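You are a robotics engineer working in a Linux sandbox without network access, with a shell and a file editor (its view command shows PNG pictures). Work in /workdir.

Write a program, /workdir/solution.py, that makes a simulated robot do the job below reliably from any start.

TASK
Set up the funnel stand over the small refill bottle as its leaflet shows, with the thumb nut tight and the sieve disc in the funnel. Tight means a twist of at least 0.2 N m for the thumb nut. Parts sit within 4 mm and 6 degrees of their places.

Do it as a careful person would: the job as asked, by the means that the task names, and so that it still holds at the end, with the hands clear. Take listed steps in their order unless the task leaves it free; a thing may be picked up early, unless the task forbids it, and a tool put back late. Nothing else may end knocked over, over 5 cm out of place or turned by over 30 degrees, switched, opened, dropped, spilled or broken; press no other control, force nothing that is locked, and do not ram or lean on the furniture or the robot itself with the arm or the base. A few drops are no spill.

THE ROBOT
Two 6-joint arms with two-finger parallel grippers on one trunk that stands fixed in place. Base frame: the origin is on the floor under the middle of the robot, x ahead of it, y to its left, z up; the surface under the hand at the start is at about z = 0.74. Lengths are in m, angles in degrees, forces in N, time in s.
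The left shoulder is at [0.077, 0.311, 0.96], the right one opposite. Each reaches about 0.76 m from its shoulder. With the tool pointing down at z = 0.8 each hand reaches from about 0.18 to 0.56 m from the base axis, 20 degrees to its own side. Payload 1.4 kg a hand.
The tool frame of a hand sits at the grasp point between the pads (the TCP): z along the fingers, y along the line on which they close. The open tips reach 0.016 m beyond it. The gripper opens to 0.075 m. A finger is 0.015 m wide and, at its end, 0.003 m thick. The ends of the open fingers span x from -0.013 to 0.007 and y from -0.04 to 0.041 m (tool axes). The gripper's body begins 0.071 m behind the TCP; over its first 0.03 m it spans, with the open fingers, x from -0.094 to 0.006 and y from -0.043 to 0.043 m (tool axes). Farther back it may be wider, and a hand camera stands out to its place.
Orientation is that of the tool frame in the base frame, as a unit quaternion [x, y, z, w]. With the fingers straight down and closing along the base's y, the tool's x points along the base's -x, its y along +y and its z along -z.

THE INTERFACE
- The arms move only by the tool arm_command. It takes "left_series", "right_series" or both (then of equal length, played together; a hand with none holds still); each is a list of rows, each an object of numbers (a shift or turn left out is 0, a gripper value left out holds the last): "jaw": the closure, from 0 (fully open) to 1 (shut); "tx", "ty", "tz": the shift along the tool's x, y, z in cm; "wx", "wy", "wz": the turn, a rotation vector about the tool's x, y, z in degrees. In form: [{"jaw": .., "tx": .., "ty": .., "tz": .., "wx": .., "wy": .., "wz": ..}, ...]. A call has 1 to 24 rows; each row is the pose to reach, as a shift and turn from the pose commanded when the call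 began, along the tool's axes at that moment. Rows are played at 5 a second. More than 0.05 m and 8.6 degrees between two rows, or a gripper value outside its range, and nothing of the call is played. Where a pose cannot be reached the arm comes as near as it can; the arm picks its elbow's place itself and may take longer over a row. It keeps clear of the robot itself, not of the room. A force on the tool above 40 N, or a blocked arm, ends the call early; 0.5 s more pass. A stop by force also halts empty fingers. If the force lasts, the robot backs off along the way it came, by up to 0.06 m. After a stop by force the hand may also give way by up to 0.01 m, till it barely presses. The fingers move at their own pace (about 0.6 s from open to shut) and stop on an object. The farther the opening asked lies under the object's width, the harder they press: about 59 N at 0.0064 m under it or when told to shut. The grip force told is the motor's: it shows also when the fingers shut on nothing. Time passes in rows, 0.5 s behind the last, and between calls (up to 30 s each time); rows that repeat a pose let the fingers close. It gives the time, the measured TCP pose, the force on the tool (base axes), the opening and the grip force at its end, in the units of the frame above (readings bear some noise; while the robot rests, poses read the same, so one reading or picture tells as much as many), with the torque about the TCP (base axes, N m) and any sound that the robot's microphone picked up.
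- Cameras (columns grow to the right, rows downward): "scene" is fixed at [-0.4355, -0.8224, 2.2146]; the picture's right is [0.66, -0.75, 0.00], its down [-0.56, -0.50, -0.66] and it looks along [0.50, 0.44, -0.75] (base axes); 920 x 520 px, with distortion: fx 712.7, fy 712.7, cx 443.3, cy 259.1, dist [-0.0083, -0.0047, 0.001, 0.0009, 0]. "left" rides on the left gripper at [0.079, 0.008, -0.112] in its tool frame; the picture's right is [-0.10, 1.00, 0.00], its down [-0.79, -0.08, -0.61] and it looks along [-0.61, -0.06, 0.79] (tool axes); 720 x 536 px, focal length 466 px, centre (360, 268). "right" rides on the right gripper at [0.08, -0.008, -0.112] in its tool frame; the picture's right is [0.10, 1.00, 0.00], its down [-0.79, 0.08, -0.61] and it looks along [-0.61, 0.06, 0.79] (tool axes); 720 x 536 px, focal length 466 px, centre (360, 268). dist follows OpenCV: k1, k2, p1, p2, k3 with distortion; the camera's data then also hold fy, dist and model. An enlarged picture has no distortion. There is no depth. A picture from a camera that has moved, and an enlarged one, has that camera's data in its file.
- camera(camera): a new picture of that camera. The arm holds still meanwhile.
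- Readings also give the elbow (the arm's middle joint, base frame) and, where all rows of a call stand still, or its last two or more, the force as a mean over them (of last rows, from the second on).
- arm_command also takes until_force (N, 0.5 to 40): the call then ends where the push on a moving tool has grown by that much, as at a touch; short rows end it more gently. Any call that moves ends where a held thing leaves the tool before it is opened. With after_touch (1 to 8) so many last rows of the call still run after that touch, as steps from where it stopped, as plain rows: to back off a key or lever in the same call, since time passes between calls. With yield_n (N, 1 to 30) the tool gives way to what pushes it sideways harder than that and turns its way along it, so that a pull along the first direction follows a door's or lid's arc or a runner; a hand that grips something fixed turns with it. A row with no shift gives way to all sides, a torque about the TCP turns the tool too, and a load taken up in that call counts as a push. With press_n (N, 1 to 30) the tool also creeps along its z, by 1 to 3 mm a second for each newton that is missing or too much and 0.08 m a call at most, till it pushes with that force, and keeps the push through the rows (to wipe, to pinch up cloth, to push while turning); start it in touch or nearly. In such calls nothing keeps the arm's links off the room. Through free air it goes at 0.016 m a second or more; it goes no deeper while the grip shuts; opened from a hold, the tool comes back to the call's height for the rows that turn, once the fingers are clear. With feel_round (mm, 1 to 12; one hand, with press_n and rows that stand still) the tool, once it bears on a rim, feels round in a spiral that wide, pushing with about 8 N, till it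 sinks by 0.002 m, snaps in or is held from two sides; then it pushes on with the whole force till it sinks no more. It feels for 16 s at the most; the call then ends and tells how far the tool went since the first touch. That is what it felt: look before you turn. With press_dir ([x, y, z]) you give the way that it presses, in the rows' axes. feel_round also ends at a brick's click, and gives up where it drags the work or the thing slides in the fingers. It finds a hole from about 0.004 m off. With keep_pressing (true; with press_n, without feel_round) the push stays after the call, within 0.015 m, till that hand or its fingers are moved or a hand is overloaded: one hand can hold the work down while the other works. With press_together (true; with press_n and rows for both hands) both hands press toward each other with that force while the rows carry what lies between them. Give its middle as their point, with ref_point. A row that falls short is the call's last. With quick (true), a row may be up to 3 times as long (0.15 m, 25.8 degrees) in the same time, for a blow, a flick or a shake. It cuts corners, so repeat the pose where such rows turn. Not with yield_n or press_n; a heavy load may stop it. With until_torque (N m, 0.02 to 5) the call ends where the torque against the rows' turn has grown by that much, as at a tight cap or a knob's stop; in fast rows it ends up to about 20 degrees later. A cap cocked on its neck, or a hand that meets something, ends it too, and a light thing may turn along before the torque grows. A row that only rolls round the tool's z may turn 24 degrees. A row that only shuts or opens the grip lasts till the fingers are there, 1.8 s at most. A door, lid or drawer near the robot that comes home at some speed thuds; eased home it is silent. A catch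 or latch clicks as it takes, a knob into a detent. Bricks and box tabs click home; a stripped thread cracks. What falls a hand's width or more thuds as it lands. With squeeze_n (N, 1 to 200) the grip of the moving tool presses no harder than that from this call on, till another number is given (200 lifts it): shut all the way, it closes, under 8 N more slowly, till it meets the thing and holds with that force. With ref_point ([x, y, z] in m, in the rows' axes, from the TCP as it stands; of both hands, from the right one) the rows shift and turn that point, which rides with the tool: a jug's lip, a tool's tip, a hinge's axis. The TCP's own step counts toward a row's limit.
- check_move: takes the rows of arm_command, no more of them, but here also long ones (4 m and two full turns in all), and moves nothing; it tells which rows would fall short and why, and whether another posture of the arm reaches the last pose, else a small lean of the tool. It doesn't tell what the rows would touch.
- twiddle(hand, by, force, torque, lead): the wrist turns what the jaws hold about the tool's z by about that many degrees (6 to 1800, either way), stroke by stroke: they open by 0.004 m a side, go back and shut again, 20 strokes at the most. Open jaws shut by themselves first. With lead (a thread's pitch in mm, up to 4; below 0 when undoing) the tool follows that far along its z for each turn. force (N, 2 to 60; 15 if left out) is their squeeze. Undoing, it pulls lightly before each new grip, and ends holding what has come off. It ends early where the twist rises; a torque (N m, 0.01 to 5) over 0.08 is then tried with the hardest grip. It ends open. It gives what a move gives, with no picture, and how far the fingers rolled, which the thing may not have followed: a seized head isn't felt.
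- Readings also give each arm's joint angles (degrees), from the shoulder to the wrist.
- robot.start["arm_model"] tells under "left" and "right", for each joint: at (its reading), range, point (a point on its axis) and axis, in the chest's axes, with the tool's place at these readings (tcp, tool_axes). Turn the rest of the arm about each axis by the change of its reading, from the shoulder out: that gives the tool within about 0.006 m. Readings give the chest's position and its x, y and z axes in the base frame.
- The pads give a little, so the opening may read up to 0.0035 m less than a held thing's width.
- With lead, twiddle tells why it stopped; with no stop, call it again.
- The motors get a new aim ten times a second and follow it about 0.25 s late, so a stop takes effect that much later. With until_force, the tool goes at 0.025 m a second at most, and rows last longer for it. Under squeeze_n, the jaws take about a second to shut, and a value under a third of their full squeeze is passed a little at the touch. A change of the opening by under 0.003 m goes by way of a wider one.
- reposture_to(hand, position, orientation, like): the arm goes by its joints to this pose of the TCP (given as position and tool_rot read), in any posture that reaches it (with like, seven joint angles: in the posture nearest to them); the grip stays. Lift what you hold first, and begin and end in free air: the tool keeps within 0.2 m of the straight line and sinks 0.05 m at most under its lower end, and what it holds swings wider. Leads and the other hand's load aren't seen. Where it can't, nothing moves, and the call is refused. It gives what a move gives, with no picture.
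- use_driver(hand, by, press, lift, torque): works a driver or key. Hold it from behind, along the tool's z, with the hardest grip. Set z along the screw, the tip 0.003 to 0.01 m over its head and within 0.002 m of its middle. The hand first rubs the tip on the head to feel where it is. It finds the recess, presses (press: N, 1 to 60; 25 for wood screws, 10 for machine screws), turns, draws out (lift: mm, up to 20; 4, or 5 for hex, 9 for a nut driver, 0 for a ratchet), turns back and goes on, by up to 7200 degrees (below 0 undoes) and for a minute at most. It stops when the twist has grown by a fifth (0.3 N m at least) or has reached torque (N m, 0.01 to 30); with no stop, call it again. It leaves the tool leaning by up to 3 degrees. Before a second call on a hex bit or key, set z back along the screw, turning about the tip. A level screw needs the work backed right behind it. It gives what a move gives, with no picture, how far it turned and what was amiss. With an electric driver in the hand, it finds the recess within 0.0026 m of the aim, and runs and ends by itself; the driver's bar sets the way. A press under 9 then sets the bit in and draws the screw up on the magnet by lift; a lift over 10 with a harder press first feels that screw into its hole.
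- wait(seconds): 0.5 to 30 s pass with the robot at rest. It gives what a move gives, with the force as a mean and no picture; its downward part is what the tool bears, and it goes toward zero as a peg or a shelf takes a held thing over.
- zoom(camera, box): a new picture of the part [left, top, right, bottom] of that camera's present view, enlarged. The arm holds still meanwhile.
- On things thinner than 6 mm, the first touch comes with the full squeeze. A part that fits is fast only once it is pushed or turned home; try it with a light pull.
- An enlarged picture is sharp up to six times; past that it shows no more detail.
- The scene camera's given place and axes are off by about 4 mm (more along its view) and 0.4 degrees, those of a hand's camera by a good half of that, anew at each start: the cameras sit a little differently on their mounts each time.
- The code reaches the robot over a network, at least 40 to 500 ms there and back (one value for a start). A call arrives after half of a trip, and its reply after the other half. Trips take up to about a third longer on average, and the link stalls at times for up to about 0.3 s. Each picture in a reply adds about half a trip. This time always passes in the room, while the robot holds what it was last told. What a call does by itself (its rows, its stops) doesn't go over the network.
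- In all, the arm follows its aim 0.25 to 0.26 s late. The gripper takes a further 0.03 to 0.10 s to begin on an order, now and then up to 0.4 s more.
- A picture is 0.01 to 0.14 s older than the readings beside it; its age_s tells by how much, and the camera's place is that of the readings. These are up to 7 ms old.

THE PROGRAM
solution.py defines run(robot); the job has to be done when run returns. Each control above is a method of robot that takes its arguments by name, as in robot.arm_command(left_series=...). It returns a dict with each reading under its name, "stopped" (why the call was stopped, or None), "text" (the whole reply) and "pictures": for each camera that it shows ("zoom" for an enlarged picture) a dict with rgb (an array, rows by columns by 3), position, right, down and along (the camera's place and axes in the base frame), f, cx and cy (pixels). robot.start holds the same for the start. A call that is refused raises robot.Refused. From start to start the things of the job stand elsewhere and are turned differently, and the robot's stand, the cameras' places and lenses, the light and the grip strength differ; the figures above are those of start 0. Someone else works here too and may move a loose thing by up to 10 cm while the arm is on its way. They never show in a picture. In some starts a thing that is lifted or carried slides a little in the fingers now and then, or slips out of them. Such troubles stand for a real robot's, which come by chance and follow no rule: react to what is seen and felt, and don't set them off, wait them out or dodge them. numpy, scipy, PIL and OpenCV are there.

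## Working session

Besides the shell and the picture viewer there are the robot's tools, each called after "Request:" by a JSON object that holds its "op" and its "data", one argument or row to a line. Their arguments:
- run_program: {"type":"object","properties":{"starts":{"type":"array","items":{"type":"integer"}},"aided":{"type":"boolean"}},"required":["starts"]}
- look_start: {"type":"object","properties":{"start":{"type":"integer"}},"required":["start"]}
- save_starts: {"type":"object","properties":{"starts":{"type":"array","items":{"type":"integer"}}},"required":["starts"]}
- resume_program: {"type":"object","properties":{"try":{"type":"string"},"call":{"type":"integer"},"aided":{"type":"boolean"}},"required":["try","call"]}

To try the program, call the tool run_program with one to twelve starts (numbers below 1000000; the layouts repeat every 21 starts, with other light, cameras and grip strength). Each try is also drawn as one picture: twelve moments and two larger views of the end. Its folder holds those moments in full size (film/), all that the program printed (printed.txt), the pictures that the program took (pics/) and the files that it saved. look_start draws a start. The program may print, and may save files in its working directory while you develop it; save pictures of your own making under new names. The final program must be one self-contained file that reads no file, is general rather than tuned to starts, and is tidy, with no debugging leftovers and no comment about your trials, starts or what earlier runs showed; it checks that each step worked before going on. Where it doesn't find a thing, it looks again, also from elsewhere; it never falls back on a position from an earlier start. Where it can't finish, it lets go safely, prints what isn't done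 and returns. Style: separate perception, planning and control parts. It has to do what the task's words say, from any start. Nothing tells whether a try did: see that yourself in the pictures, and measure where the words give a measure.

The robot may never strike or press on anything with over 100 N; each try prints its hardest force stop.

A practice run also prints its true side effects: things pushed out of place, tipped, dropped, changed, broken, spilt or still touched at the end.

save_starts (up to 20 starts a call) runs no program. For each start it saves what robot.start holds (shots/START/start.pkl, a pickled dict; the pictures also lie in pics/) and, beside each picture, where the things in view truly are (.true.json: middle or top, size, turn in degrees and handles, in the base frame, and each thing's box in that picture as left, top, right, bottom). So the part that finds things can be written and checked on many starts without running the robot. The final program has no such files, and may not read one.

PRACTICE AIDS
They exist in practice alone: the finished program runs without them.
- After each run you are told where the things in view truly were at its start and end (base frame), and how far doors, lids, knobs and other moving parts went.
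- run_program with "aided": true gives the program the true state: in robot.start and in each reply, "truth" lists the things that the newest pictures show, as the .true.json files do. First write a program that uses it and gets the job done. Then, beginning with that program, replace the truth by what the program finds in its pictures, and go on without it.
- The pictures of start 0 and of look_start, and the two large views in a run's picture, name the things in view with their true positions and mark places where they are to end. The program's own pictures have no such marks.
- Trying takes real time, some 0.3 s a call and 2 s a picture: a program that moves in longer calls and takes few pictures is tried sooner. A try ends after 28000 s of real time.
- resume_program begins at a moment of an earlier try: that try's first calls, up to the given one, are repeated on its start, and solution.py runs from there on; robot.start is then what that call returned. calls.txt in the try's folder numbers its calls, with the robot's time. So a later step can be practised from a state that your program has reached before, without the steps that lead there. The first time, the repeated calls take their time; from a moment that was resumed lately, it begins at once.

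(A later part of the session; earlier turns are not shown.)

```bash
cd /workdir; cat dev/src/30_vision.py dev/src/32_finding.py dev/src/35_rig.py
```

```text
# ======================================================================================
# Perception: pictures, and fitting shapes to their edges
# ======================================================================================

def camera_frame(picture):
    axes = np.c_[picture["right"], picture["down"], picture["along"]]
    return pose(picture["position"], Rotation.from_matrix(axes).as_matrix())


class View:
    """A picture with the best guess of where it was taken, and of what is in the way in it."""

    def __init__(self, camera, picture):
        self.camera = camera
        self.told = self.frame = camera_frame(picture)
        self.focal = np.array([picture["f"], picture.get("fy", picture["f"])])
        self.centre = np.array([picture["cx"], picture["cy"]]) - 0.5
        self.rgb = np.asarray(picture["rgb"], np.uint8)
        if picture.get("dist") is not None:
            lens = np.r_[np.c_[np.diag(self.focal), self.centre], [Z]]
            self.rgb = cv2.undistort(self.rgb, lens, np.array(picture["dist"], float))
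        self.soft = cv2.GaussianBlur(self.rgb.astype(np.float32) + 12, (0, 0), 0.8)
        self.size = np.array(self.rgb.shape[1::-1])
        self.hands, self.screens = [], []

    @property
    def eye(self):
        return self.frame[:3, 3]

    def pixels(self, points):
        local = (np.asarray(points) - self.eye) @ self.frame[:3, :3]
        return local[..., :2] / np.maximum(local[..., 2:], 1e-4) * self.focal + self.centre

    def scale(self, point):
        """Pixels per metre at a point."""
        return self.focal[0] / max(0.03, (point - self.eye) @ self.frame[:3, 2])

    def at_height(self, pixels, height):
        flat = (np.asarray(pixels, float) - self.centre) / self.focal
        rays = np.concatenate([flat, np.ones_like(flat[..., :1])], -1) @ self.frame[:3, :3].T
        return self.eye + rays * ((height - self.eye[2]) / np.minimum(rays[..., 2:], -1e-6))

    def shows(self, points, screens=()):
        pixels = self.pixels(points)
        shown = ((pixels > 3) & (pixels < self.size - 4)).all(1)
        for shape, frame in [*self.screens, *screens]:
            back = inv(frame)
            shown[shown] = ~shape.hides(carry(back, self.eye), carry(back, points[shown]))
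        return shown


class Outline:
    """Where a shape's edges are expected in a view."""

    def __init__(self, shape, frame, view, screens, spacing=7):
        step = max(spacing / view.scale(carry(frame, shape.middle)), 1.0 * MM)
        points, along, weights = shape.contour(carry(inv(frame), view.eye), step)
        points, along = carry(frame, points), along @ frame[:3, :3].T
        shown = view.shows(points, screens)
        self.view, self.points, self.weights = view, points[shown], weights[shown]
        self.share = self.weights.sum() / max(weights.sum(), 1e-9)
        self.pixels = view.pixels(self.points)
        self.tangents = unit(view.pixels(self.points + along[shown] * 1e-4) - self.pixels)
        self.normals = self.tangents @ [[0, 1], [-1, 0]]
        local = (self.points - view.eye) @ view.frame[:3, :3]
        across = self.normals * view.focal / local[:, 2:]
        push = np.c_[across, -dot(across, local[:, :2]) / local[:, 2]] @ view.frame[:3, :3].T
        self.slopes = np.c_[push, np.cross(self.points - frame[:3, 3], push)]

    def edges_near(self, reach):
        """For each point and whole offset across the outline: place and strength of the next edge."""
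        steps = np.arange(-reach - 2, reach + 3)[:, None]
        strip = sum(sample(self.view.soft, (self.pixels + side * self.tangents)[:, None] + steps * self.normals[:, None])
                    for side in (-2, 0, 2))
        slope = (strip[:, 2:] - strip[:, :-2]) / 2
        steep, plain = norm(slope, axis=2), contrast(slope / strip[:, 1:-1])[:, 1:-1]
        before, here, after = steep[:, :-2], steep[:, 1:-1], steep[:, 2:]
        peak = (here >= before) & (here > after) & (plain > 0.006)
        peak &= here > 0.3 * cv2.dilate(here, np.ones((1, 7), np.uint8))
        offsets = np.arange(-reach, reach + 1)
        place = offsets + np.clip(0.5 * (before - after) / np.minimum(before - 2 * here + after, -1e-9), -0.5, 0.5)
        strength = peak * plain ** 2 / (plain ** 2 + 0.018 ** 2)
        best = (strength[:, None] / (1 + (offsets[:, None] - offsets) ** 2 / 6)).argmax(2)
        return np.take_along_axis(place, best, 1), np.take_along_axis(strength, best, 1)

    def best_shift(self, reach):
        """The shift in pixels that lays the outline on most edges, and how well it lies there."""
        coarse = max(1, reach // 12)
        low = np.maximum(self.pixels.min(0) - reach - 4 * coarse, 0).astype(int)
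        high = (self.pixels.max(0) + reach + 4 * coarse).astype(int)
        patch = cv2.GaussianBlur(np.log(self.view.soft[low[1]:high[1], low[0]:high[0]]), (0, 0), 0.5 * coarse)
        patch = patch[::coarse, ::coarse]
        steps = np.arange(-(reach // coarse), reach // coarse + 1)
        shifts = np.stack(np.meshgrid(steps, steps), -1).reshape(-1, 2)
        places = (self.pixels - low)[:, None] / coarse + shifts
        dx, dy = (sample(cv2.Sobel(patch, cv2.CV_32F, i, 1 - i, scale=1 / 8), places) for i in (1, 0))
        nx, ny = self.normals.T.astype(np.float32)[:, :, None, None]
        across, along = contrast(dx * nx + dy * ny), contrast(dx * ny - dy * nx)
        support = self.weights @ (np.maximum(across - 1.5 * along, 0) / (across + 0.04)) / self.weights.sum()
        return shifts[support.argmax()] * coarse, support.max()


def sample(image, places):
    return cv2.remap(image, places.astype(np.float32), None, cv2.INTER_LINEAR, borderMode=cv2.BORDER_REPLICATE)


def contrast(slope):
    """The size of a relative change of colour; hue counts more than brightness."""
    grey = slope.mean(-1, keepdims=True)
    return np.sqrt(grey[..., 0] ** 2 + 3 * ((slope - grey) ** 2).sum(-1))


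@dataclass
class Fit:
    frame: np.ndarray
    information: np.ndarray
    score: float = 0.0      # share of the outline in sight that lies on edges
    share: float = 0.0      # share of the outline that is in sight
    length: float = 0.0     # how many points of it are in sight

    @property
    def evidence(self):
        """How much the fit speaks for its pose; below 0, it speaks against it."""
        return self.length * (self.score - 0.45)


def slide(shape, frame, view, prior, screens, distance):
    """Shift a pose so that its outline falls on the best edges within a distance."""
    outline = Outline(shape, frame, view, screens, 10)
    if len(outline.weights) < 8:
        return frame, 0.0
    shift, support = outline.best_shift(int(distance * view.scale(carry(frame, shape.middle))) + 2)
    weighted = outline.slopes.T * outline.weights / outline.weights.sum() * 10
    return nudged(frame, np.linalg.solve(weighted @ outline.slopes + prior, weighted @ outline.normals @ shift)), support


def refine(shape, frame, guess, views, prior, screens, span, tries):
    """One round of fitting, from many starts within span of frame at once."""
    outlines = [outline for outline in (Outline(shape, frame, view, screens) for view in views) if len(outline.weights)]
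    if not outlines:
        return Fit(frame, np.zeros((6, 6)))
    reach = int(np.clip(max(span * o.view.scale(o.points.mean(0)) for o in outlines), 3, 30)) + 2
    place, strength = map(np.concatenate, zip(*(o.edges_near(reach) for o in outlines)))
    slopes, weights = np.vstack([o.slopes for o in outlines]), np.concatenate([o.weights for o in outlines])
    pull, rows = gap(guess, frame), np.arange(len(weights))
    spread = np.linalg.cholesky(inv(slopes.T @ slopes / len(rows) / (0.3 * reach) ** 2 + prior))
    changes = np.random.default_rng(0).normal(size=(tries, 6)) @ spread.T
    changes[0] = 0
    products = (slopes[:, :, None] * slopes[:, None]).reshape(-1, 36)
    for tolerance in (4, 3, 2.5, 2, 1.5, 1.2, 1.2):
        moved = changes @ slopes.T
        column = np.clip(np.round(moved).astype(int) + reach, 0, 2 * reach)
        found, firm = place[rows, column], weights * strength[rows, column]
        trust = firm / (1 + ((found - moved) / tolerance) ** 2) ** 2 / 4
        information = (trust @ products).reshape(-1, 6, 6)
        changes = np.linalg.solve(information + prior, ((trust * found) @ slopes + prior @ pull)[..., None])[..., 0]
    scores = dot(firm, np.exp(-0.5 * (found - changes @ slopes.T) ** 2)) / weights.sum()
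    best = (scores - 0.004 * dot((changes - pull) @ prior, changes - pull)).argmax()
    return Fit(nudged(frame, changes[best]), information[best], scores[best], max(o.share for o in outlines), weights.sum())


def fit(shape, guess, views, prior, screens=(), search=0.0, spans=(0.008, 0.004)):
    """The pose near guess at which a shape's edges lie best on those of the views."""
    frame = slide(shape, guess, views[0], prior, screens, search)[0] if search else guess
    for span in spans:
        frame = refine(shape, frame, guess, views, prior, screens, span, 100).frame
    return refine(shape, frame, guess, views, prior, screens, 0.001, 1)


def trust(part, view, found):
    """What a fit tells, allowing for flaws of the shape; distance along the line of sight is least sure."""
    sight = carry(found.frame, part.shape.middle) - view.eye
    across = unit(np.cross(view.frame[:3, 1], sight))
    axes = np.c_[across, np.cross(unit(sight), across), unit(sight)]
    flaw = 0.25 * MM / part.girth
    information = loosened(found.information, belief([0.2, 0.2, flaw * norm(sight) / MM], flaw / DEG, axes))
    if not part.order:
        axis = np.r_[0, 0, 0, found.frame[:3, 2]]
        information = loosened(information, 1e12 * (np.eye(6) - np.outer(axis, axis)) + np.eye(6))
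    return information


def astray(view, frame):
    """How well a view's own place is known, as it matters to a thing at this pose."""
    return belief(8 * norm(frame[:3, 3] - view.eye) * (2 if view.camera == "scene" else 1), 0.5)


def discord(part, guess, prior, sightings):
    """How badly a guess agrees with sightings, which are pairs of pose and information."""
    misses = [(gap(part.nearest(frame, guess), guess), information) for frame, information in sightings]
    return sum(miss @ loosened(information, prior) @ miss for miss, information in misses) / max(1, len(misses))


def fused(part, guess, prior, sightings):
    """The pose that agrees best with a guess and sightings, and its information. A guess that is far off counts less."""
    total = prior / (1 + (discord(part, guess, prior, sightings) / 20) ** 2) + sum(weight for _, weight in sightings)
    pull = sum((weight @ gap(part.nearest(frame, guess), guess) for frame, weight in sightings), np.zeros(6))
    return nudged(guess, np.linalg.solve(total, pull)), total


# ======================================================================================
# Perception: finding things on the table by colour and form
# ======================================================================================

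def table_grid(step, far=0.74):
    x, y = np.meshgrid(np.arange(0.17, far, step), np.arange(-0.68, 0.5, step))
    return np.dstack([x, y, np.full(x.shape, TABLE)])


WORK_AREA = table_grid(0.04).reshape(-1, 3)
ON_TABLE = belief([10, 10, 3], [1, 1, 8])


def colour_map(view, colour, points, screens):
    """Which points of a grid show a colour. The table is the reference, so the light does not matter."""
    table = table_grid(0.015).reshape(-1, 3)
    table = table[view.shows(table)]
    if len(table) < 20:
        return np.zeros(points.shape[:2], np.float32)
    table = np.log(sample(view.soft, view.pixels(table)[None])[0])
    table = np.median(table[table.sum(1) >= np.median(table.sum(1))], 0)
    red, green, blue = np.moveaxis(np.log(sample(view.soft, view.pixels(points))) - table, -1, 0)
    mask = cv2.inRange(np.dstack([red - green, blue - green, (red + green + blue) / 3]), *zip(*colour)) > 0
    mask[mask] = view.shows(points[mask], screens)
    return mask.astype(np.float32)


def shadow(shape, frame, eye, centre, step, half):
    """The part of a level grid around centre that a shape covers, as seen from eye."""
    rays = shape.facing(carry(inv(frame), eye))[0] @ frame[:3, :3].T
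    corners = (eye - centre + rays * (centre[2] - eye[2]) / rays[..., 2:])[..., :2] / step + half
    image = np.zeros((2 * half + 1, 2 * half + 1), np.uint8)
    for quad in (corners * 16).astype(np.int32):
        cv2.fillConvexPoly(image, quad, 1, shift=4)
    return image.astype(np.float32)


def suspects(part, view, screens):
    """Resting poses at which a view has the part's colour in the part's form, each with its likeness."""
    patch = part.patch or part.shape
    step = patch.radius / 16
    rise = carry(part.lying(part.rests[0], np.pi)[0], patch.middle)[2] - TABLE
    grid = table_grid(step, 0.9) + rise * Z
    mask = colour_map(view, part.colour, grid, screens)
    blobs = cv2.GaussianBlur(mask, (0, 0), 7) - cv2.GaussianBlur(mask, (0, 0), 14)
    peaks = np.argwhere((blobs == cv2.dilate(blobs, np.ones((21, 21)))) & (blobs > 0.04))
    mask, found = np.pad(mask, 38), []
    for row, column in sorted(peaks, key=lambda peak: -blobs[tuple(peak)])[:5]:
        window, centre = mask[row:row + 77, column:column + 77], grid[row, column]
        for rest in part.rests:
            frames = shifted(part.lying(rest, 10 * DEG), centre * [1, 1, 0])
            matches = np.array([cv2.matchTemplate(window, shadow(patch, frame, view.eye, centre, step, 24),
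                                                  cv2.TM_CCOEFF_NORMED) for frame in frames])
            for _ in range(min(2, len(frames))):
                i, y, x = np.unravel_index(matches.argmax(), matches.shape)
                found.append((matches[i, y, x], shifted(frames[i], np.array([x - 14, y - 14, 0]) * step)))
                matches[np.arange(i - 6, i + 7) % len(frames)] = -1
    return [(likeness, frame) for likeness, frame in found if likeness > 0.4]


def has_colour(part, frame, view, screens):
    """Whether a view shows the part's colour where the part would be."""
    patch, eye = part.patch or part.shape, carry(inv(frame), view.eye)
    faces, normals = patch.facing(eye)
    points, areas = carry(frame, eye + faces.mean(1)), -dot(normals, unit(faces.mean(1)))
    areas = areas * view.shows(points, screens)
    return colour_map(view, part.colour, points[None], screens)[0] @ areas >= 0.25 * areas.sum()


def usualness(part, frame):
    """1 for a pose that is tilted as the part's first way of resting is, and less for others."""
    return 1 if abs(angle_between(frame[:3, 2], Z) - abs(part.rests[0][0]) * DEG) < 20 * DEG else 0.85


def nearest_rest(part, frame):
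    """The pose on the table that is most like this one."""
    tilt = angle_between(frame[:3, 2], Z)
    rest, height = min(part.rests, key=lambda rest: abs(abs(rest[0]) * DEG - tilt))
    righting = turn(unit(np.cross(Z, frame[:3, 2])) * (abs(rest) * DEG - tilt))
    return pose([*frame[:2, 3], TABLE + height * MM], righting @ frame[:3, :3])


def locate(part, views, screens, guesses=(), prior=ON_TABLE):
    """Where a part is, on the table or at one of the guesses, going by all these views; None if they do not show it."""
    ranked = [(likeness * usualness(part, frame), frame, view)
              for view in views for likeness, frame in suspects(part, view, screens)]
    fits = [fit(part.shape, frame, [view], prior, screens, 0.008)
            for _, frame, view in sorted(ranked, key=lambda suspect: -suspect[0])[:5 + len(views)]]
    frames = []
    for found in sorted(fits, key=lambda found: -found.evidence):
        if found.score > 0.5 and not any(part.near(found.frame, frame, 12, 10) for frame in frames):
            frames.append(found.frame)
    best, most = None, 0
    for frame in [*frames[:3], *guesses]:
        fits = {view: fit(part.shape, frame, [view], prior, screens, 0.015, (0.005,)) for view in views
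                if Outline(part.shape, frame, view, screens, 20).share > 0.25}
        for view, found in fits.items():
            found.score *= 1 if has_colour(part, found.frame, view, screens) else 0.5
        evidence, length, share = np.reshape([(f.evidence, f.length, f.share) for f in fits.values()], (-1, 3)).sum(0)
        if evidence > 0.11 * length and share > 0.4 and evidence * usualness(part, frame) > most:
            most = evidence * usualness(part, frame)
            best = fused(part, frame, prior / 4, [(found.frame, loosened(trust(part, view, found), astray(view, frame)))
                                                  for view, found in fits.items() if found.score > 0.55])[0]
    return best


# ======================================================================================
# Perception: where the hands and cameras truly are
# ======================================================================================

def read_tool(reply, side):
    return pose(reply[side + "_position"], Rotation.from_quat(reply[side + "_tool_rot"]).as_matrix())


class Rig:
    """The errors of the readings, estimated from views of the stand's base from many sides.

    Each camera has 24 numbers: joint zeros, joint give under weight, the pose of the arm's foot
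    and that of the camera on its mount. The scene camera uses only the last six.
    """

    def __init__(self, start):
        views = {name: View(name, picture) for name, picture in start["pictures"].items()}
        self.mounts = {side: inv(read_tool(start, side)) @ views[side].told for side in SIDES}
        self.errors = {name: np.zeros(24) for name in views}
        spread = np.r_[np.array([0.7, 0.7, 0.7, 3.5, 3.5, 4.0, 0.01, 0.05, 0.12, 0.6, 1.0, 2.0]) * DEG,
                       np.array([10, 10, 6]) * MM, np.array([0.4, 0.7, 0.3]) * DEG, [2.5 * MM] * 3, [0.25 * DEG] * 3]
        self.priors = {name: np.diag(spread ** -2) for name in views}
        self.priors["scene"][18:, 18:] = belief([4, 4, 8], 0.4)
        self.guesses = {name: np.zeros(24) for name in views}
        self.base, self.sightings = None, []
        for side in SIDES:
            self.use_fingers(side, views[side], read_tool(start, side), start[side + "_grip_width"])

    def foot(self, side):
        return nudged(pose(shoulder(side)), self.errors[side][12:18]) @ pose(-shoulder(side))

    def joint_errors(self, side, joints):
        return self.errors[side][:6] + self.errors[side][6:12] * weight_torques(*chain(side, joints))

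    def true_tool(self, side, reading):
        joints = joints_for(side, reading)
        bent = chain(side, joints + self.joint_errors(side, joints))[2]
        return self.foot(side) @ bent @ inv(chain(side, joints)[2]) @ reading

    def joints(self, side, tool):
        """The joint readings at which the tool truly has this pose."""
        joints = joints_for(side, inv(self.foot(side)) @ tool)
        return joints - self.joint_errors(side, joints - self.errors[side][:6])

    def links(self, side, joints):
        """The true joint points, axes and tool pose at these readings."""
        points, axes, tool = chain(side, joints + self.joint_errors(side, joints))
        foot = self.foot(side)
        return carry(foot, points), axes @ foot[:3, :3].T, foot @ tool

    def lens(self, side):
        """The hand camera's pose in the tool's frame."""
        return self.mounts[side] @ nudged(pose(), self.errors[side][18:])

    def true_camera(self, name, told):
        if name == "scene":
            return told @ nudged(pose(), self.errors[name][18:])
        return self.true_tool(name, told @ inv(self.mounts[name])) @ self.lens(name)

    def slopes(self, name, told, point):
        """How a point that a camera sees moves with each of that camera's errors."""
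        camera = self.true_camera(name, told)
        slopes = np.zeros((6, 24))
        slopes[:3, 18:21] = camera[:3, :3]
        hinges = [(slice(21, 24), camera[:3, 3], camera[:3, :3].T)]
        if name != "scene":
            points, axes, tool = self.links(name, joints_for(name, told @ inv(self.mounts[name])))
            hinges += [(slice(0, 6), points, axes), (slice(15, 18), shoulder(name), np.eye(3))]
            slopes[:3, 12:15] = np.eye(3)
        for columns, centres, directions in hinges:
            slopes[:, columns] = np.c_[np.cross(directions, point - centres), directions].T
        if name != "scene":
            slopes[:, 6:12] = slopes[:, :6] * weight_torques(points, axes, tool)
        return slopes

    def use_fingers(self, side, view, tool, width):
        """Fix a camera's place on its hand from the fingers in its picture."""
        fingers = fit(finger_edges(width), tool, [view], belief(3, 0.3), search=0.006)
        lens = inv(fingers.frame) @ view.frame
        slopes = np.eye(6)
        slopes[:3, 3:] = np.cross(np.eye(3), -lens[:3, 3]).T
        slopes = both(fingers.frame[:3, :3]) @ slopes @ both(lens[:3, :3])
        seen = slopes.T @ loosened(fingers.information, belief(0.2, 0.1)) @ slopes
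        self.priors[side][18:, 18:] += seen
        change = gap(inv(self.mounts[side]) @ lens, pose())
        self.errors[side][18:] = self.guesses[side][18:] = np.linalg.solve(self.priors[side][18:, 18:], seen @ change)

    def use_base(self, view, found):
        """Add a fit of the base, and adjust the errors and the base's pose to all of them."""
        information = loosened(trust(BASE, view, found), belief(0.6, 0.15))
        to_camera = both(view.frame[:3, :3].T)
        self.sightings.append((view.camera, view.told, inv(view.frame) @ found.frame, to_camera @ information @ to_camera.T))
        if self.base is None:
            self.base = nearest_rest(BASE, found.frame)
        for robust in (False, True, True, True):
            self.adjust(robust)

    def adjust(self, robust):
        """One round of least squares; if robust, sightings that disagree count less."""
        columns = {name: np.arange(24) + 24 * i for i, name in enumerate(self.errors)}
        matrix, pull, on_table = np.eye(75), np.zeros(75), np.eye(6)[:, [0, 1, 5]]
        for name, prior in self.priors.items():
            matrix[np.ix_(columns[name], columns[name])] += prior
            pull[columns[name]] = prior @ (self.guesses[name] - self.errors[name])
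        for name, told, relative, information in self.sightings:
            camera = self.true_camera(name, told)
            miss = gap(self.base, camera @ relative)
            weight = both(camera[:3, :3]) @ information @ both(camera[:3, :3]).T
            weight = weight / (1 + robust * miss @ weight @ miss / 20)
            slopes = np.c_[self.slopes(name, told, (camera @ relative)[:3, 3]), -on_table]
            used = np.r_[columns[name], 72:75]
            matrix[np.ix_(used, used)] += slopes.T @ weight @ slopes
            pull[used] += slopes.T @ weight @ miss
        step = np.linalg.solve(matrix, pull)
        self.errors = {name: errors + step[columns[name]] for name, errors in self.errors.items()}
        self.base = nudged(self.base, on_table @ step[72:])
```

```bash
cd /workdir; cat dev/src/40_workplace.py dev/src/50_planning.py dev/src/52_looks.py
```

```text
# ======================================================================================
# Perception: what stands where
# ======================================================================================

ROUGHLY = belief(30, 6)
ANYHOW = belief(12, 10)


class Workplace:
    """What is known about the things, and the looks that keep it up to date. It moves nothing."""

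    def __init__(self, robot, rig, arms):
        self.robot, self.rig, self.arms = robot, rig, arms
        self.cameras = {name: View(name, picture) for name, picture in robot.start["pictures"].items()}
        self.loose, self.mounted = {}, []

    @property
    def things(self):
        """The pose of each thing that is known to be on the table or on the stand."""
        base = {} if self.rig.base is None else {BASE: self.rig.base}
        return {**base, **self.loose, **{part: self.berth(STAND_SEATS[part]).frame for part in self.mounted}}

    @property
    def missing(self):
        known = [*self.things, *(arm.load.part for arm in self.arms.values() if arm.load)]
        return [part for part in THINGS if part not in known]

    def berth(self, seat):
        root = self.loose[HOLDER] if seat.receiver is HOLDER else self.rig.base
        return Berth(root @ pose([seat.x * MM, 0, seat.z * MM]), seat)

    def berths(self, part, seats=(STAND_SEATS, HOLDER_SEATS)):
        """The part's seats, as far as what is to receive it is there."""
        ready = [BASE, *self.mounted] + [HOLDER] * (HOLDER in self.loose)
        return [self.berth(places[part]) for places in seats if part in places and places[part].receiver in ready]

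    def whereabouts(self, part):
        """The berth that a loose part is in."""
        frame = self.loose[part]
        for berth in self.berths(part):
            offset = frame[:3, 3] - berth.frame[:3, 3]
            if norm(offset[:2]) < 0.02 and offset[2] > -0.01:
                return Berth(frame, replace(berth.seat, entry=max(0, berth.seat.entry - offset[2] / MM), stroke=0))
        return Berth(frame)

    def screens(self, *but):
        return [(part.shape, frame) for part, frame in self.things.items() if part not in but]

    def corrected(self, view):
        """Give a view the best known poses of its camera and of the hands."""
        view.frame = self.rig.true_camera(view.camera, view.told)
        view.screens = [(hand_shape(width), self.rig.true_tool(side, reading)) for side, reading, width in view.hands]
        return view

    def picture(self, camera, picture):
        view = View(camera, picture)
        view.hands = [(arm.side, arm.reading, arm.width) for arm in self.arms.values()]
        return self.corrected(view)

    def view(self, camera):
        return self.picture(camera, self.robot.camera(camera=camera)["pictures"][camera])

    def zoom(self, camera, point, size):
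        """An enlarged view of about size metres around a point; None if that is out of the picture."""
        whole = self.cameras[camera]
        whole.frame = (self.arms[camera].tool @ self.rig.lens(camera) if camera in SIDES
                       else self.rig.true_camera(camera, whole.told))
        middle = whole.pixels(point)
        if (middle < 0).any() or (middle > whole.size).any():
            return None
        half = whole.size * np.clip(size * whole.scale(point) / whole.size[1], 1 / 6, 1) / 2
        middle = np.clip(middle, half, whole.size - half)
        box = np.r_[middle - half, middle + half].astype(int).tolist()
        return self.picture(camera, self.robot.zoom(camera=camera, box=box)["pictures"]["zoom"])

    def sight_base(self, view):
        """Correct the readings by a view of the base. Returns whether the view shows it well."""
        guesses = [] if self.rig.base is None else [self.rig.base]
        frame = locate(BASE, [self.corrected(view)], [], guesses, ROUGHLY)
        if frame is None:
            return False
        found = fit(BASE.shape, frame, [view], belief(10, 2))
        if found.score < 0.57 or found.share < 0.6 or not all(BASE.near(frame, known, 90, 15) for known in guesses):
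            return False
        self.rig.use_base(view, found)
        return True

    def find(self, part, views, prior=ON_TABLE):
        """Look for a thing in views. Returns whether they show it."""
        guesses = [berth.frame for berth in self.berths(part)] + ([self.loose[part]] if part in self.loose else [])
        frame = locate(part, views, self.screens(part), guesses, prior)
        if frame is not None:
            self.loose[part] = frame
        return frame is not None

    def review(self, view, point, but):
        """Bring up to date what lies around a point, since anything may have been moved."""
        for part, frame in list(self.loose.items()):
            if part not in (LEAFLET, but) and norm(frame[:2, 3] - point[:2]) < 0.25:
                screens = self.screens(part)
                found = fit(part.shape, frame, [view], ON_TABLE, screens, 0.012)
                if found.score > 0.6 and found.share > 0.25 and has_colour(part, found.frame, view, screens):
                    continue
                if not self.find(part, [view]) and found.share > 0.7 and found.score < 0.4:
                    del self.loose[part]

    def examine(self, part, view):
        """Measure a loose part in a close view. It is forgotten if the view does not show it."""
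        if part in HOLDER_SEATS and HOLDER in self.loose and self.whereabouts(part).seat.receiver is HOLDER:
            self.find(HOLDER, [view])
        if part in self.loose:
            self.find(part, [view])
            screens = self.screens(part)
            fits = [fit(part.shape, self.loose[part], [view], prior, screens, 0.01) for prior in (ON_TABLE, ANYHOW)]
            found = fits[int(fits[1].score > fits[0].score + 0.06)]
            del self.loose[part]
            if found.score > 0.52 and found.share > 0.2 and has_colour(part, found.frame, view, screens):
                sightings = [(found.frame, trust(part, view, found))]
                supports = [(berth.frame, belief([3, 3, 2], [1.5, 1.5, 5])) for berth in self.berths(part)]
                supports += [(nearest_rest(part, found.frame), belief([20, 20, 2], [0.7, 0.7, 20])), (found.frame, ANYHOW)]
                support = next(pair for pair in supports if discord(part, *pair, sightings) < 30)
                self.loose[part] = fused(part, *support, sightings)[0]

    def check_load(self, arm):
        """Measure with a hand's own camera how its part sits in the fingers, where it may have slid or swung."""
        view, part, axes = self.view(arm.side), arm.load.part, arm.tool[:3, :3]
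        pads, best = carry(arm.held, np.array(arm.load.grip.point) * MM), Fit(arm.held, np.zeros((6, 6)))
        for swing in (0, 10, -10, 20, -20, 32, -32):
            guess = pivoted(arm.held, pads, axes[:, 1] * swing * DEG)
            found = fit(part.shape, guess, [view], belief([5, 1, 5], [1.5, 5, 1.5], axes), self.screens(), 0.015)
            if found.score > best.score + 0.06:
                best = found
            if best.score > 0.68:
                break
        if best.score > 0.52:
            frame = fused(part, arm.held, belief([2, 0.7, 2], [1, 2, 1], axes), [(best.frame, trust(part, view, best))])[0]
            arm.load.frame = inv(arm.tool) @ frame
        return view

    def gauge(self, part, expected, receiver, views, prior=belief(4, 2)):
        """Where a part is in relation to the one that receives it, and the largest uncertainty of its place.

        Both are fitted in the same views, so that the cameras' errors cancel.
        """
        home, sightings = self.things[receiver], []
        for view in filter(None, views):
            reach = 0.016 if view.camera == "scene" else 0.008
            anchor = fit(receiver.shape, home, [view], belief(4, 0.5),
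                         self.screens(receiver, part) + [(part.shape, expected)], reach)
            drift = receiver.nearest(anchor.frame, home) @ inv(home)
            screens = [(shape, drift @ frame) for shape, frame in self.screens(part)]
            found = fit(part.shape, drift @ expected, [view], prior, screens, 0.008)
            if min(anchor.score, found.score) > 0.48 and min(anchor.share, found.share) > 0.1:
                anchored = seen_at(trust(receiver, view, anchor), home[:3, 3] - expected[:3, 3]) + belief(4, 0.5)
                sightings.append((inv(drift) @ found.frame, loosened(trust(part, view, found), anchored)))
        frame, information = fused(part, expected, prior, sightings)
        return frame, np.sqrt(np.linalg.eigvalsh(inv(information)[:3, :3]).max()) if sightings else np.inf


# ======================================================================================
# Planning: free space and routes
# ======================================================================================

class Obstacle:
    def __init__(self, bulk, frame=pose(), padding=0.0):
        self.bulk, self.back, self.padding = np.array(bulk, float) * MM, inv(frame), padding

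    def distance(self, points):
        x, y, z = np.moveaxis(points @ self.back[:3, :3].T + self.back[:3, 3], -1, 0)
        nearest = np.inf
        for middle, bottom, top, half_x, half_y, corner in self.bulk:
            flat = beyond(abs(x - middle) - half_x + corner, abs(y) - half_y + corner) - corner
            nearest = np.minimum(nearest, beyond(flat, np.maximum(bottom - z, z - top)))
        return nearest - self.padding


def beyond(a, b):
    """Signed distance from a corner, given those from its two sides."""
    return np.sqrt(np.maximum(a, 0) ** 2 + np.maximum(b, 0) ** 2) + np.minimum(np.maximum(a, b), 0)


def rod(start, end, radius_mm):
    axis = unit(end - start)
    swing = unit(np.cross(Z, axis) + 1e-9 * X) * angle_between(Z, axis)
    return Obstacle([drum(radius_mm, -radius_mm, norm(end - start) / MM + radius_mm)], pose(start, turn(swing)))


SURROUNDINGS = [
    Obstacle([brick(2000, 2000, 0, TABLE / MM)]),
    Obstacle([brick(130, 440, 790, 860, 30), drum(90, 0, 790), drum(60, 860, 1600, -40)]),
    Obstacle([drum(45, 860, 1000)], pose(shoulder("left") * [1, 1, 0])),
    Obstacle([drum(45, 860, 1000)], pose(shoulder("right") * [1, 1, 0])),
    Obstacle([brick(2000, 500, 0, 2000)], pose([0, 1.08, 0])),
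    Obstacle([brick(2000, 500, 0, 2000)], pose([0, -1.26, 0])),
]
# Where the tallest things may stand, for as long as they have not been found.
UNEXPLORED = [Obstacle([brick(1000, 1000, 0, 945, 1170), brick(500, 1000, 0, 1010, 1060)])]
RESTING_JOINTS = {side: np.array([25 * sign, -12, 98, 72, 0, 0]) * DEG for side, sign in SIDES.items()}


def hand_balls(width):
    """Balls that cover the hand: centre, radius, and the gap that is comfortable around each."""
    balls = []
    for z, back, thick in ((16, -6, 3), (8, -11, 3.5), (-2, -18, 5), (-16, -27, 7), (-33, -45, 15), (-48, -94, 30)):
        xs = np.linspace(back, 7, 2 + (7 - back) // 22)
        for x, y, sign in itertools.product(xs, (0, thick) if thick > 4 else (thick,), (1, -1)):
            balls.append([x, sign * (width / MM / 2 + y), z, 0, 1 + (16 - z) / 10])
    balls += [[x, y, -75, 17, 10] for x in (-80, -56, -32, -8) for y in (-36, -12, 12, 36)]
    balls += [[-44, 0, z, 38, 15] for z in (-110, -145, -180)]
    balls += [[86, 0, -124, 21, 12], [50, 0, -125, 13, 12], [15, 0, -125, 13, 12]]
    return np.array(balls) * MM


def part_balls(part):
    """Points on the surface of a part, in the form of hand_balls."""
    points = []
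    for x, bottom, top, half_x, half_y, corner in part.bulk:
        rim = np.array([[1, 1], [1, 0], [1, -1], [0, -1], [-1, -1], [-1, 0], [-1, 1], [0, 1]], float)
        rim = (unit(rim) if corner else rim) * [half_x, half_y] + [x, 0]
        points += [[*xy, z, 0, 3] for xy in rim for z in np.linspace(bottom, top, 2 + int(top - bottom) // 40)]
    return np.array(points) * MM


def effort(joints, others):
    """About how far the arm sweeps between postures, in metres."""
    return norm((joints - others) * [0.45, 0.45, 0.35, 0.2, 0.2, 0.12], axis=-1)


class Space:
    """The room that one arm has, with its fingers this far open and perhaps a part in them."""

    def __init__(self, rig, side, obstacles, width=OPEN, load=None):
        self.rig, self.side, self.obstacles = rig, side, obstacles
        balls = hand_balls(width)
        if load:
            held = part_balls(load.part)
            balls = np.vstack([balls, np.c_[carry(load.frame, held[:, :3]), held[:, 3:]]])
        self.centres = balls[:, :3]
        self.radii = np.r_[balls[:, 3], 0.048, np.full(9, 0.045)]
        self.comfort = np.r_[balls[:, 4], np.full(10, 0.02)]

    def gaps(self, joints):
        """The distance of each ball of the arm from the nearest obstacle."""
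        points, axes, tool = self.rig.links(self.side, joints)
        shares = np.linspace(0, 1, 7)[:, None]
        arm = [points[..., 4:5, :] + 0.07 * axes[..., 4:5, :], (points[..., 3:4, :] + points[..., 4:5, :]) / 2,
               points[..., 2:3, :] * shares + points[..., 3:4, :] * (1 - shares),
               0.75 * points[..., 2:3, :] + 0.25 * points[..., 1:2, :]]
        centres = np.concatenate([carry(tool, self.centres), *arm], -2)
        return np.min([obstacle.distance(centres) for obstacle in self.obstacles], 0) - self.radii

    def strain(self, tools):
        """How tight each pose is for joints and room: 0 is easy, infinite is not possible."""
        joints = self.rig.joints(self.side, tools).reshape(-1, 6)
        margin, strain = joint_margin(joints), np.full(len(joints), np.inf)
        able = margin > 1.5 * DEG
        if able.any():
            room = (self.gaps(joints[able]) / self.comfort).min(-1)
            strain[able] = np.where(room > 0, 3 * np.maximum(1 - room, 0) ** 2, np.inf)
            strain[able] += 2 * np.maximum(1 - margin[able] / (18 * DEG), 0) ** 2
        return strain.reshape(tools.shape[:-2])

    def route(self, start, goal, wanted=0.025):
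        """Tool poses that lead from start to goal, well clear of everything; None if there are none."""
        rng = np.random.default_rng(0)
        stops = [start, goal] + [shifted(end, height * Z - inward * unit((end[:3, 3] - shoulder(self.side)) * [1, 1, 0]))
                                 for end in (start, goal)
                                 for height, inward in ((0.04, 0), (0.09, 0.01), (0.16, 0.04), (0.07, 0.07), (0.25, 0.08))]
        for _ in range(24):
            between = nudged(start, gap(goal, start) * rng.uniform())
            between[:3, 3] = [*(between[:2, 3] + rng.normal([-0.05, 0], 0.08)), rng.uniform(0.9, 1.2)]
            stops.append(between)
        stops = np.array(stops)
        joints = self.rig.joints(self.side, stops)
        if joint_margin(joints[1]) < 0:
            return None
        near_ends = self.gaps(joints[:2]) - 0.002

        def clear(postures):
            travel = norm(self.rig.links(self.side, postures)[2][:, None, :3, 3] - stops[:2, :3, 3], axis=-1)
            needed = np.minimum(wanted, (near_ends.min(-1) + 0.25 * travel).min(-1))
            return self.gaps(postures).min(-1) > needed

        usable = clear(joints) & (joint_margin(joints) > 3 * DEG)
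        lengths = effort(joints[:, None], joints)
        between = [i for i in np.flatnonzero(usable) if i > 1]
        options = [(0, *via, 1) for count in range(3) for via in itertools.permutations(between, count)]
        options.sort(key=lambda way: lengths[way[:-1], way[1:]].sum() + 0.05 * len(way))
        legs = {}
        for way in options:
            for a, b in zip(way, way[1:]):
                if (a, b) not in legs:
                    postures = np.linspace(joints[a], joints[b], 2 + int(lengths[a, b] / 0.02))[1:]
                    legs[a, b] = postures if clear(postures).all() else None
                if legs[a, b] is None:
                    break
            else:
                postures = np.vstack([np.vstack([legs[leg], legs[leg][-1]]) for leg in zip(way, way[1:])])
                return self.rig.links(self.side, postures)[2]
        return None


HAND_BULK = [brick(10, 42, -15, 16, -3), brick(30, 55, -45, -15, -22), brick(52, 70, -90, -45, -44),
             drum(34, -205, -90, -44), brick(60, 20, -142, -108, 42)]


def arm_obstacles(rig, side, tool):
    points, axes, _ = rig.links(side, rig.joints(side, tool))
    return [Obstacle(HAND_BULK, tool, 0.01), rod(points[1], points[2], 55), rod(points[2], points[3], 55),
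            rod(points[3], points[4], 50), rod(points[4], points[4] + 0.06 * axes[4], 55)]


def obstacles_in(place, *but):
    return SURROUNDINGS + [Obstacle(part.bulk, frame) for part, frame in place.things.items() if part not in but]


# ======================================================================================
# Planning: places to look from
# ======================================================================================

LOOKING_TURNS = np.array([tool_turn(yaw * DEG, lean * DEG) @ turn(roll * DEG * X)
                          for yaw in range(-180, 180, 20) for lean in (-40, -20, 0, 20, 40, 60) for roll in (-25, 0, 25)])


def vantages(space, targets, distances):
    """Reachable tool poses that have one of the targets in the clear part of the picture, and their strain."""
    lens = space.rig.lens(space.side)
    offsets = lens[:3, 3] + np.multiply.outer(distances, lens[:3, :3] @ unit(Z - 0.29 * Y))
    places = np.reshape(targets, (-1, 1, 1, 3)) - np.einsum("rij,dj->dri", LOOKING_TURNS, offsets)
    tools = pose(places, LOOKING_TURNS).reshape(-1, 4, 4)
    strain = space.strain(tools)
    return tools[strain < 2], strain[strain < 2]


def coverage(lenses, points):
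    """How well each of many hand cameras would show each point: 0 to 1."""
    x, y, z = np.moveaxis(carry(inv(lenses), points), -1, 0)
    sight = lenses[:, None, :3, 3] - points
    distance = norm(sight, axis=-1)
    inside = (abs(x) < 0.68 * z) & (y > -0.5 * z) & (y < -0.06 * z)
    return inside * np.minimum(1, sight[..., 2] / distance / 0.7) * np.minimum(1, 0.5 / distance)


def in_sight(eyes, target, obstacles, spare=0.05):
    """Whether the lines from the eyes to the target are free, but for the last stretch."""
    lengths = norm(eyes - target, axis=-1)[:, None, None]
    points = target + unit(eyes - target)[:, None] * (spare + (lengths - spare) * np.linspace(0, 1, 24)[:, None])
    return np.min([obstacle.distance(points) for obstacle in obstacles], 0).min(-1) > 0.008


def searching_looks(spaces, focus, count):
    """Hands and tool poses that between them show the whole table, and first what is around the focus, if any."""
    sides, postures, tools, strains, shown = [], [], [], [], []
    for space in spaces:
        targets = [[x, y * SIDES[space.side], TABLE] for x in (0.3, 0.5) for y in (0, 0.2, 0.42)]
        poses, strain = vantages(space, targets + ([] if focus is None else [[*focus[:2], TABLE]]), [0.36, 0.46])
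        sides += [space.side] * len(poses)
        postures.extend(space.rig.joints(space.side, poses))
        shown.extend(coverage(poses @ space.rig.lens(space.side), WORK_AREA))
        tools.extend(poses)
        strains.extend(strain)
    sides, postures, shown, costs = np.array(sides), np.array(postures), np.array(shown), 10 * np.array(strains)
    wanted = np.ones(len(WORK_AREA))
    if focus is not None:
        wanted = 0.3 + 4 * np.exp(-(norm(WORK_AREA[:, :2] - focus[:2], axis=1) / 0.2) ** 2)
    looks = []
    for _ in range(min(count, len(tools))):
        best = (shown @ wanted - costs).argmax()
        looks.append((str(sides[best]), tools[best]))
        wanted = wanted * (1 - 0.85 * shown[best])
        costs = costs + 100 * (sides == sides[best]) * (effort(postures, postures[best]) < 0.15)
    return looks


def circling_looks(space, point, count):
    """Tool poses that look down on a point with the joints in ways that are as unlike as can be."""
    tools, strain = vantages(space, [point], [0.28, 0.36, 0.44])
    tools = tools[(coverage(tools @ space.rig.lens(space.side), point[None])[:, 0] > 0.85) & (strain < 1)]
    postures, looks = space.rig.joints(space.side, tools), []
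    novelty = 9 - effort(postures, RESTING_JOINTS[space.side])
    for _ in range(min(count, len(tools))):
        looks.append(tools[novelty.argmax()])
        novelty = np.minimum(novelty, norm((postures - postures[novelty.argmax()]) * [2, 1, 1, 1, 1, 0.6], axis=1))
    return looks


def watching_looks(space, tool, point, partner, blockers):
    """Tool poses, the best first, that see a point across the line of sight of the partner hand, and keep off it."""
    rig, side = space.rig, space.side
    room = Space(rig, side, space.obstacles + [Obstacle([drum(130, -60, 150)], pose(partner[:3, 3]))])
    tools, strain = vantages(room, [point], [0.3, 0.38, 0.46, 0.54, 0.62])
    sights = (tools @ rig.lens(side))[:, :3, 3] - point
    across = np.sin(angle_between(sights, (partner @ rig.lens(other(side)))[:3, 3] - point))
    costs = strain + 4 * (1 - across) + 4 * (unit(sights)[:, 2] - 0.45) ** 2 + norm(sights, axis=1)
    costs += 0.5 * effort(rig.joints(side, tools), rig.joints(side, tool))
    free = in_sight(sights + point, point, blockers + [Obstacle(HAND_BULK, partner)])
    return tools[free][costs[free].argsort()]
```

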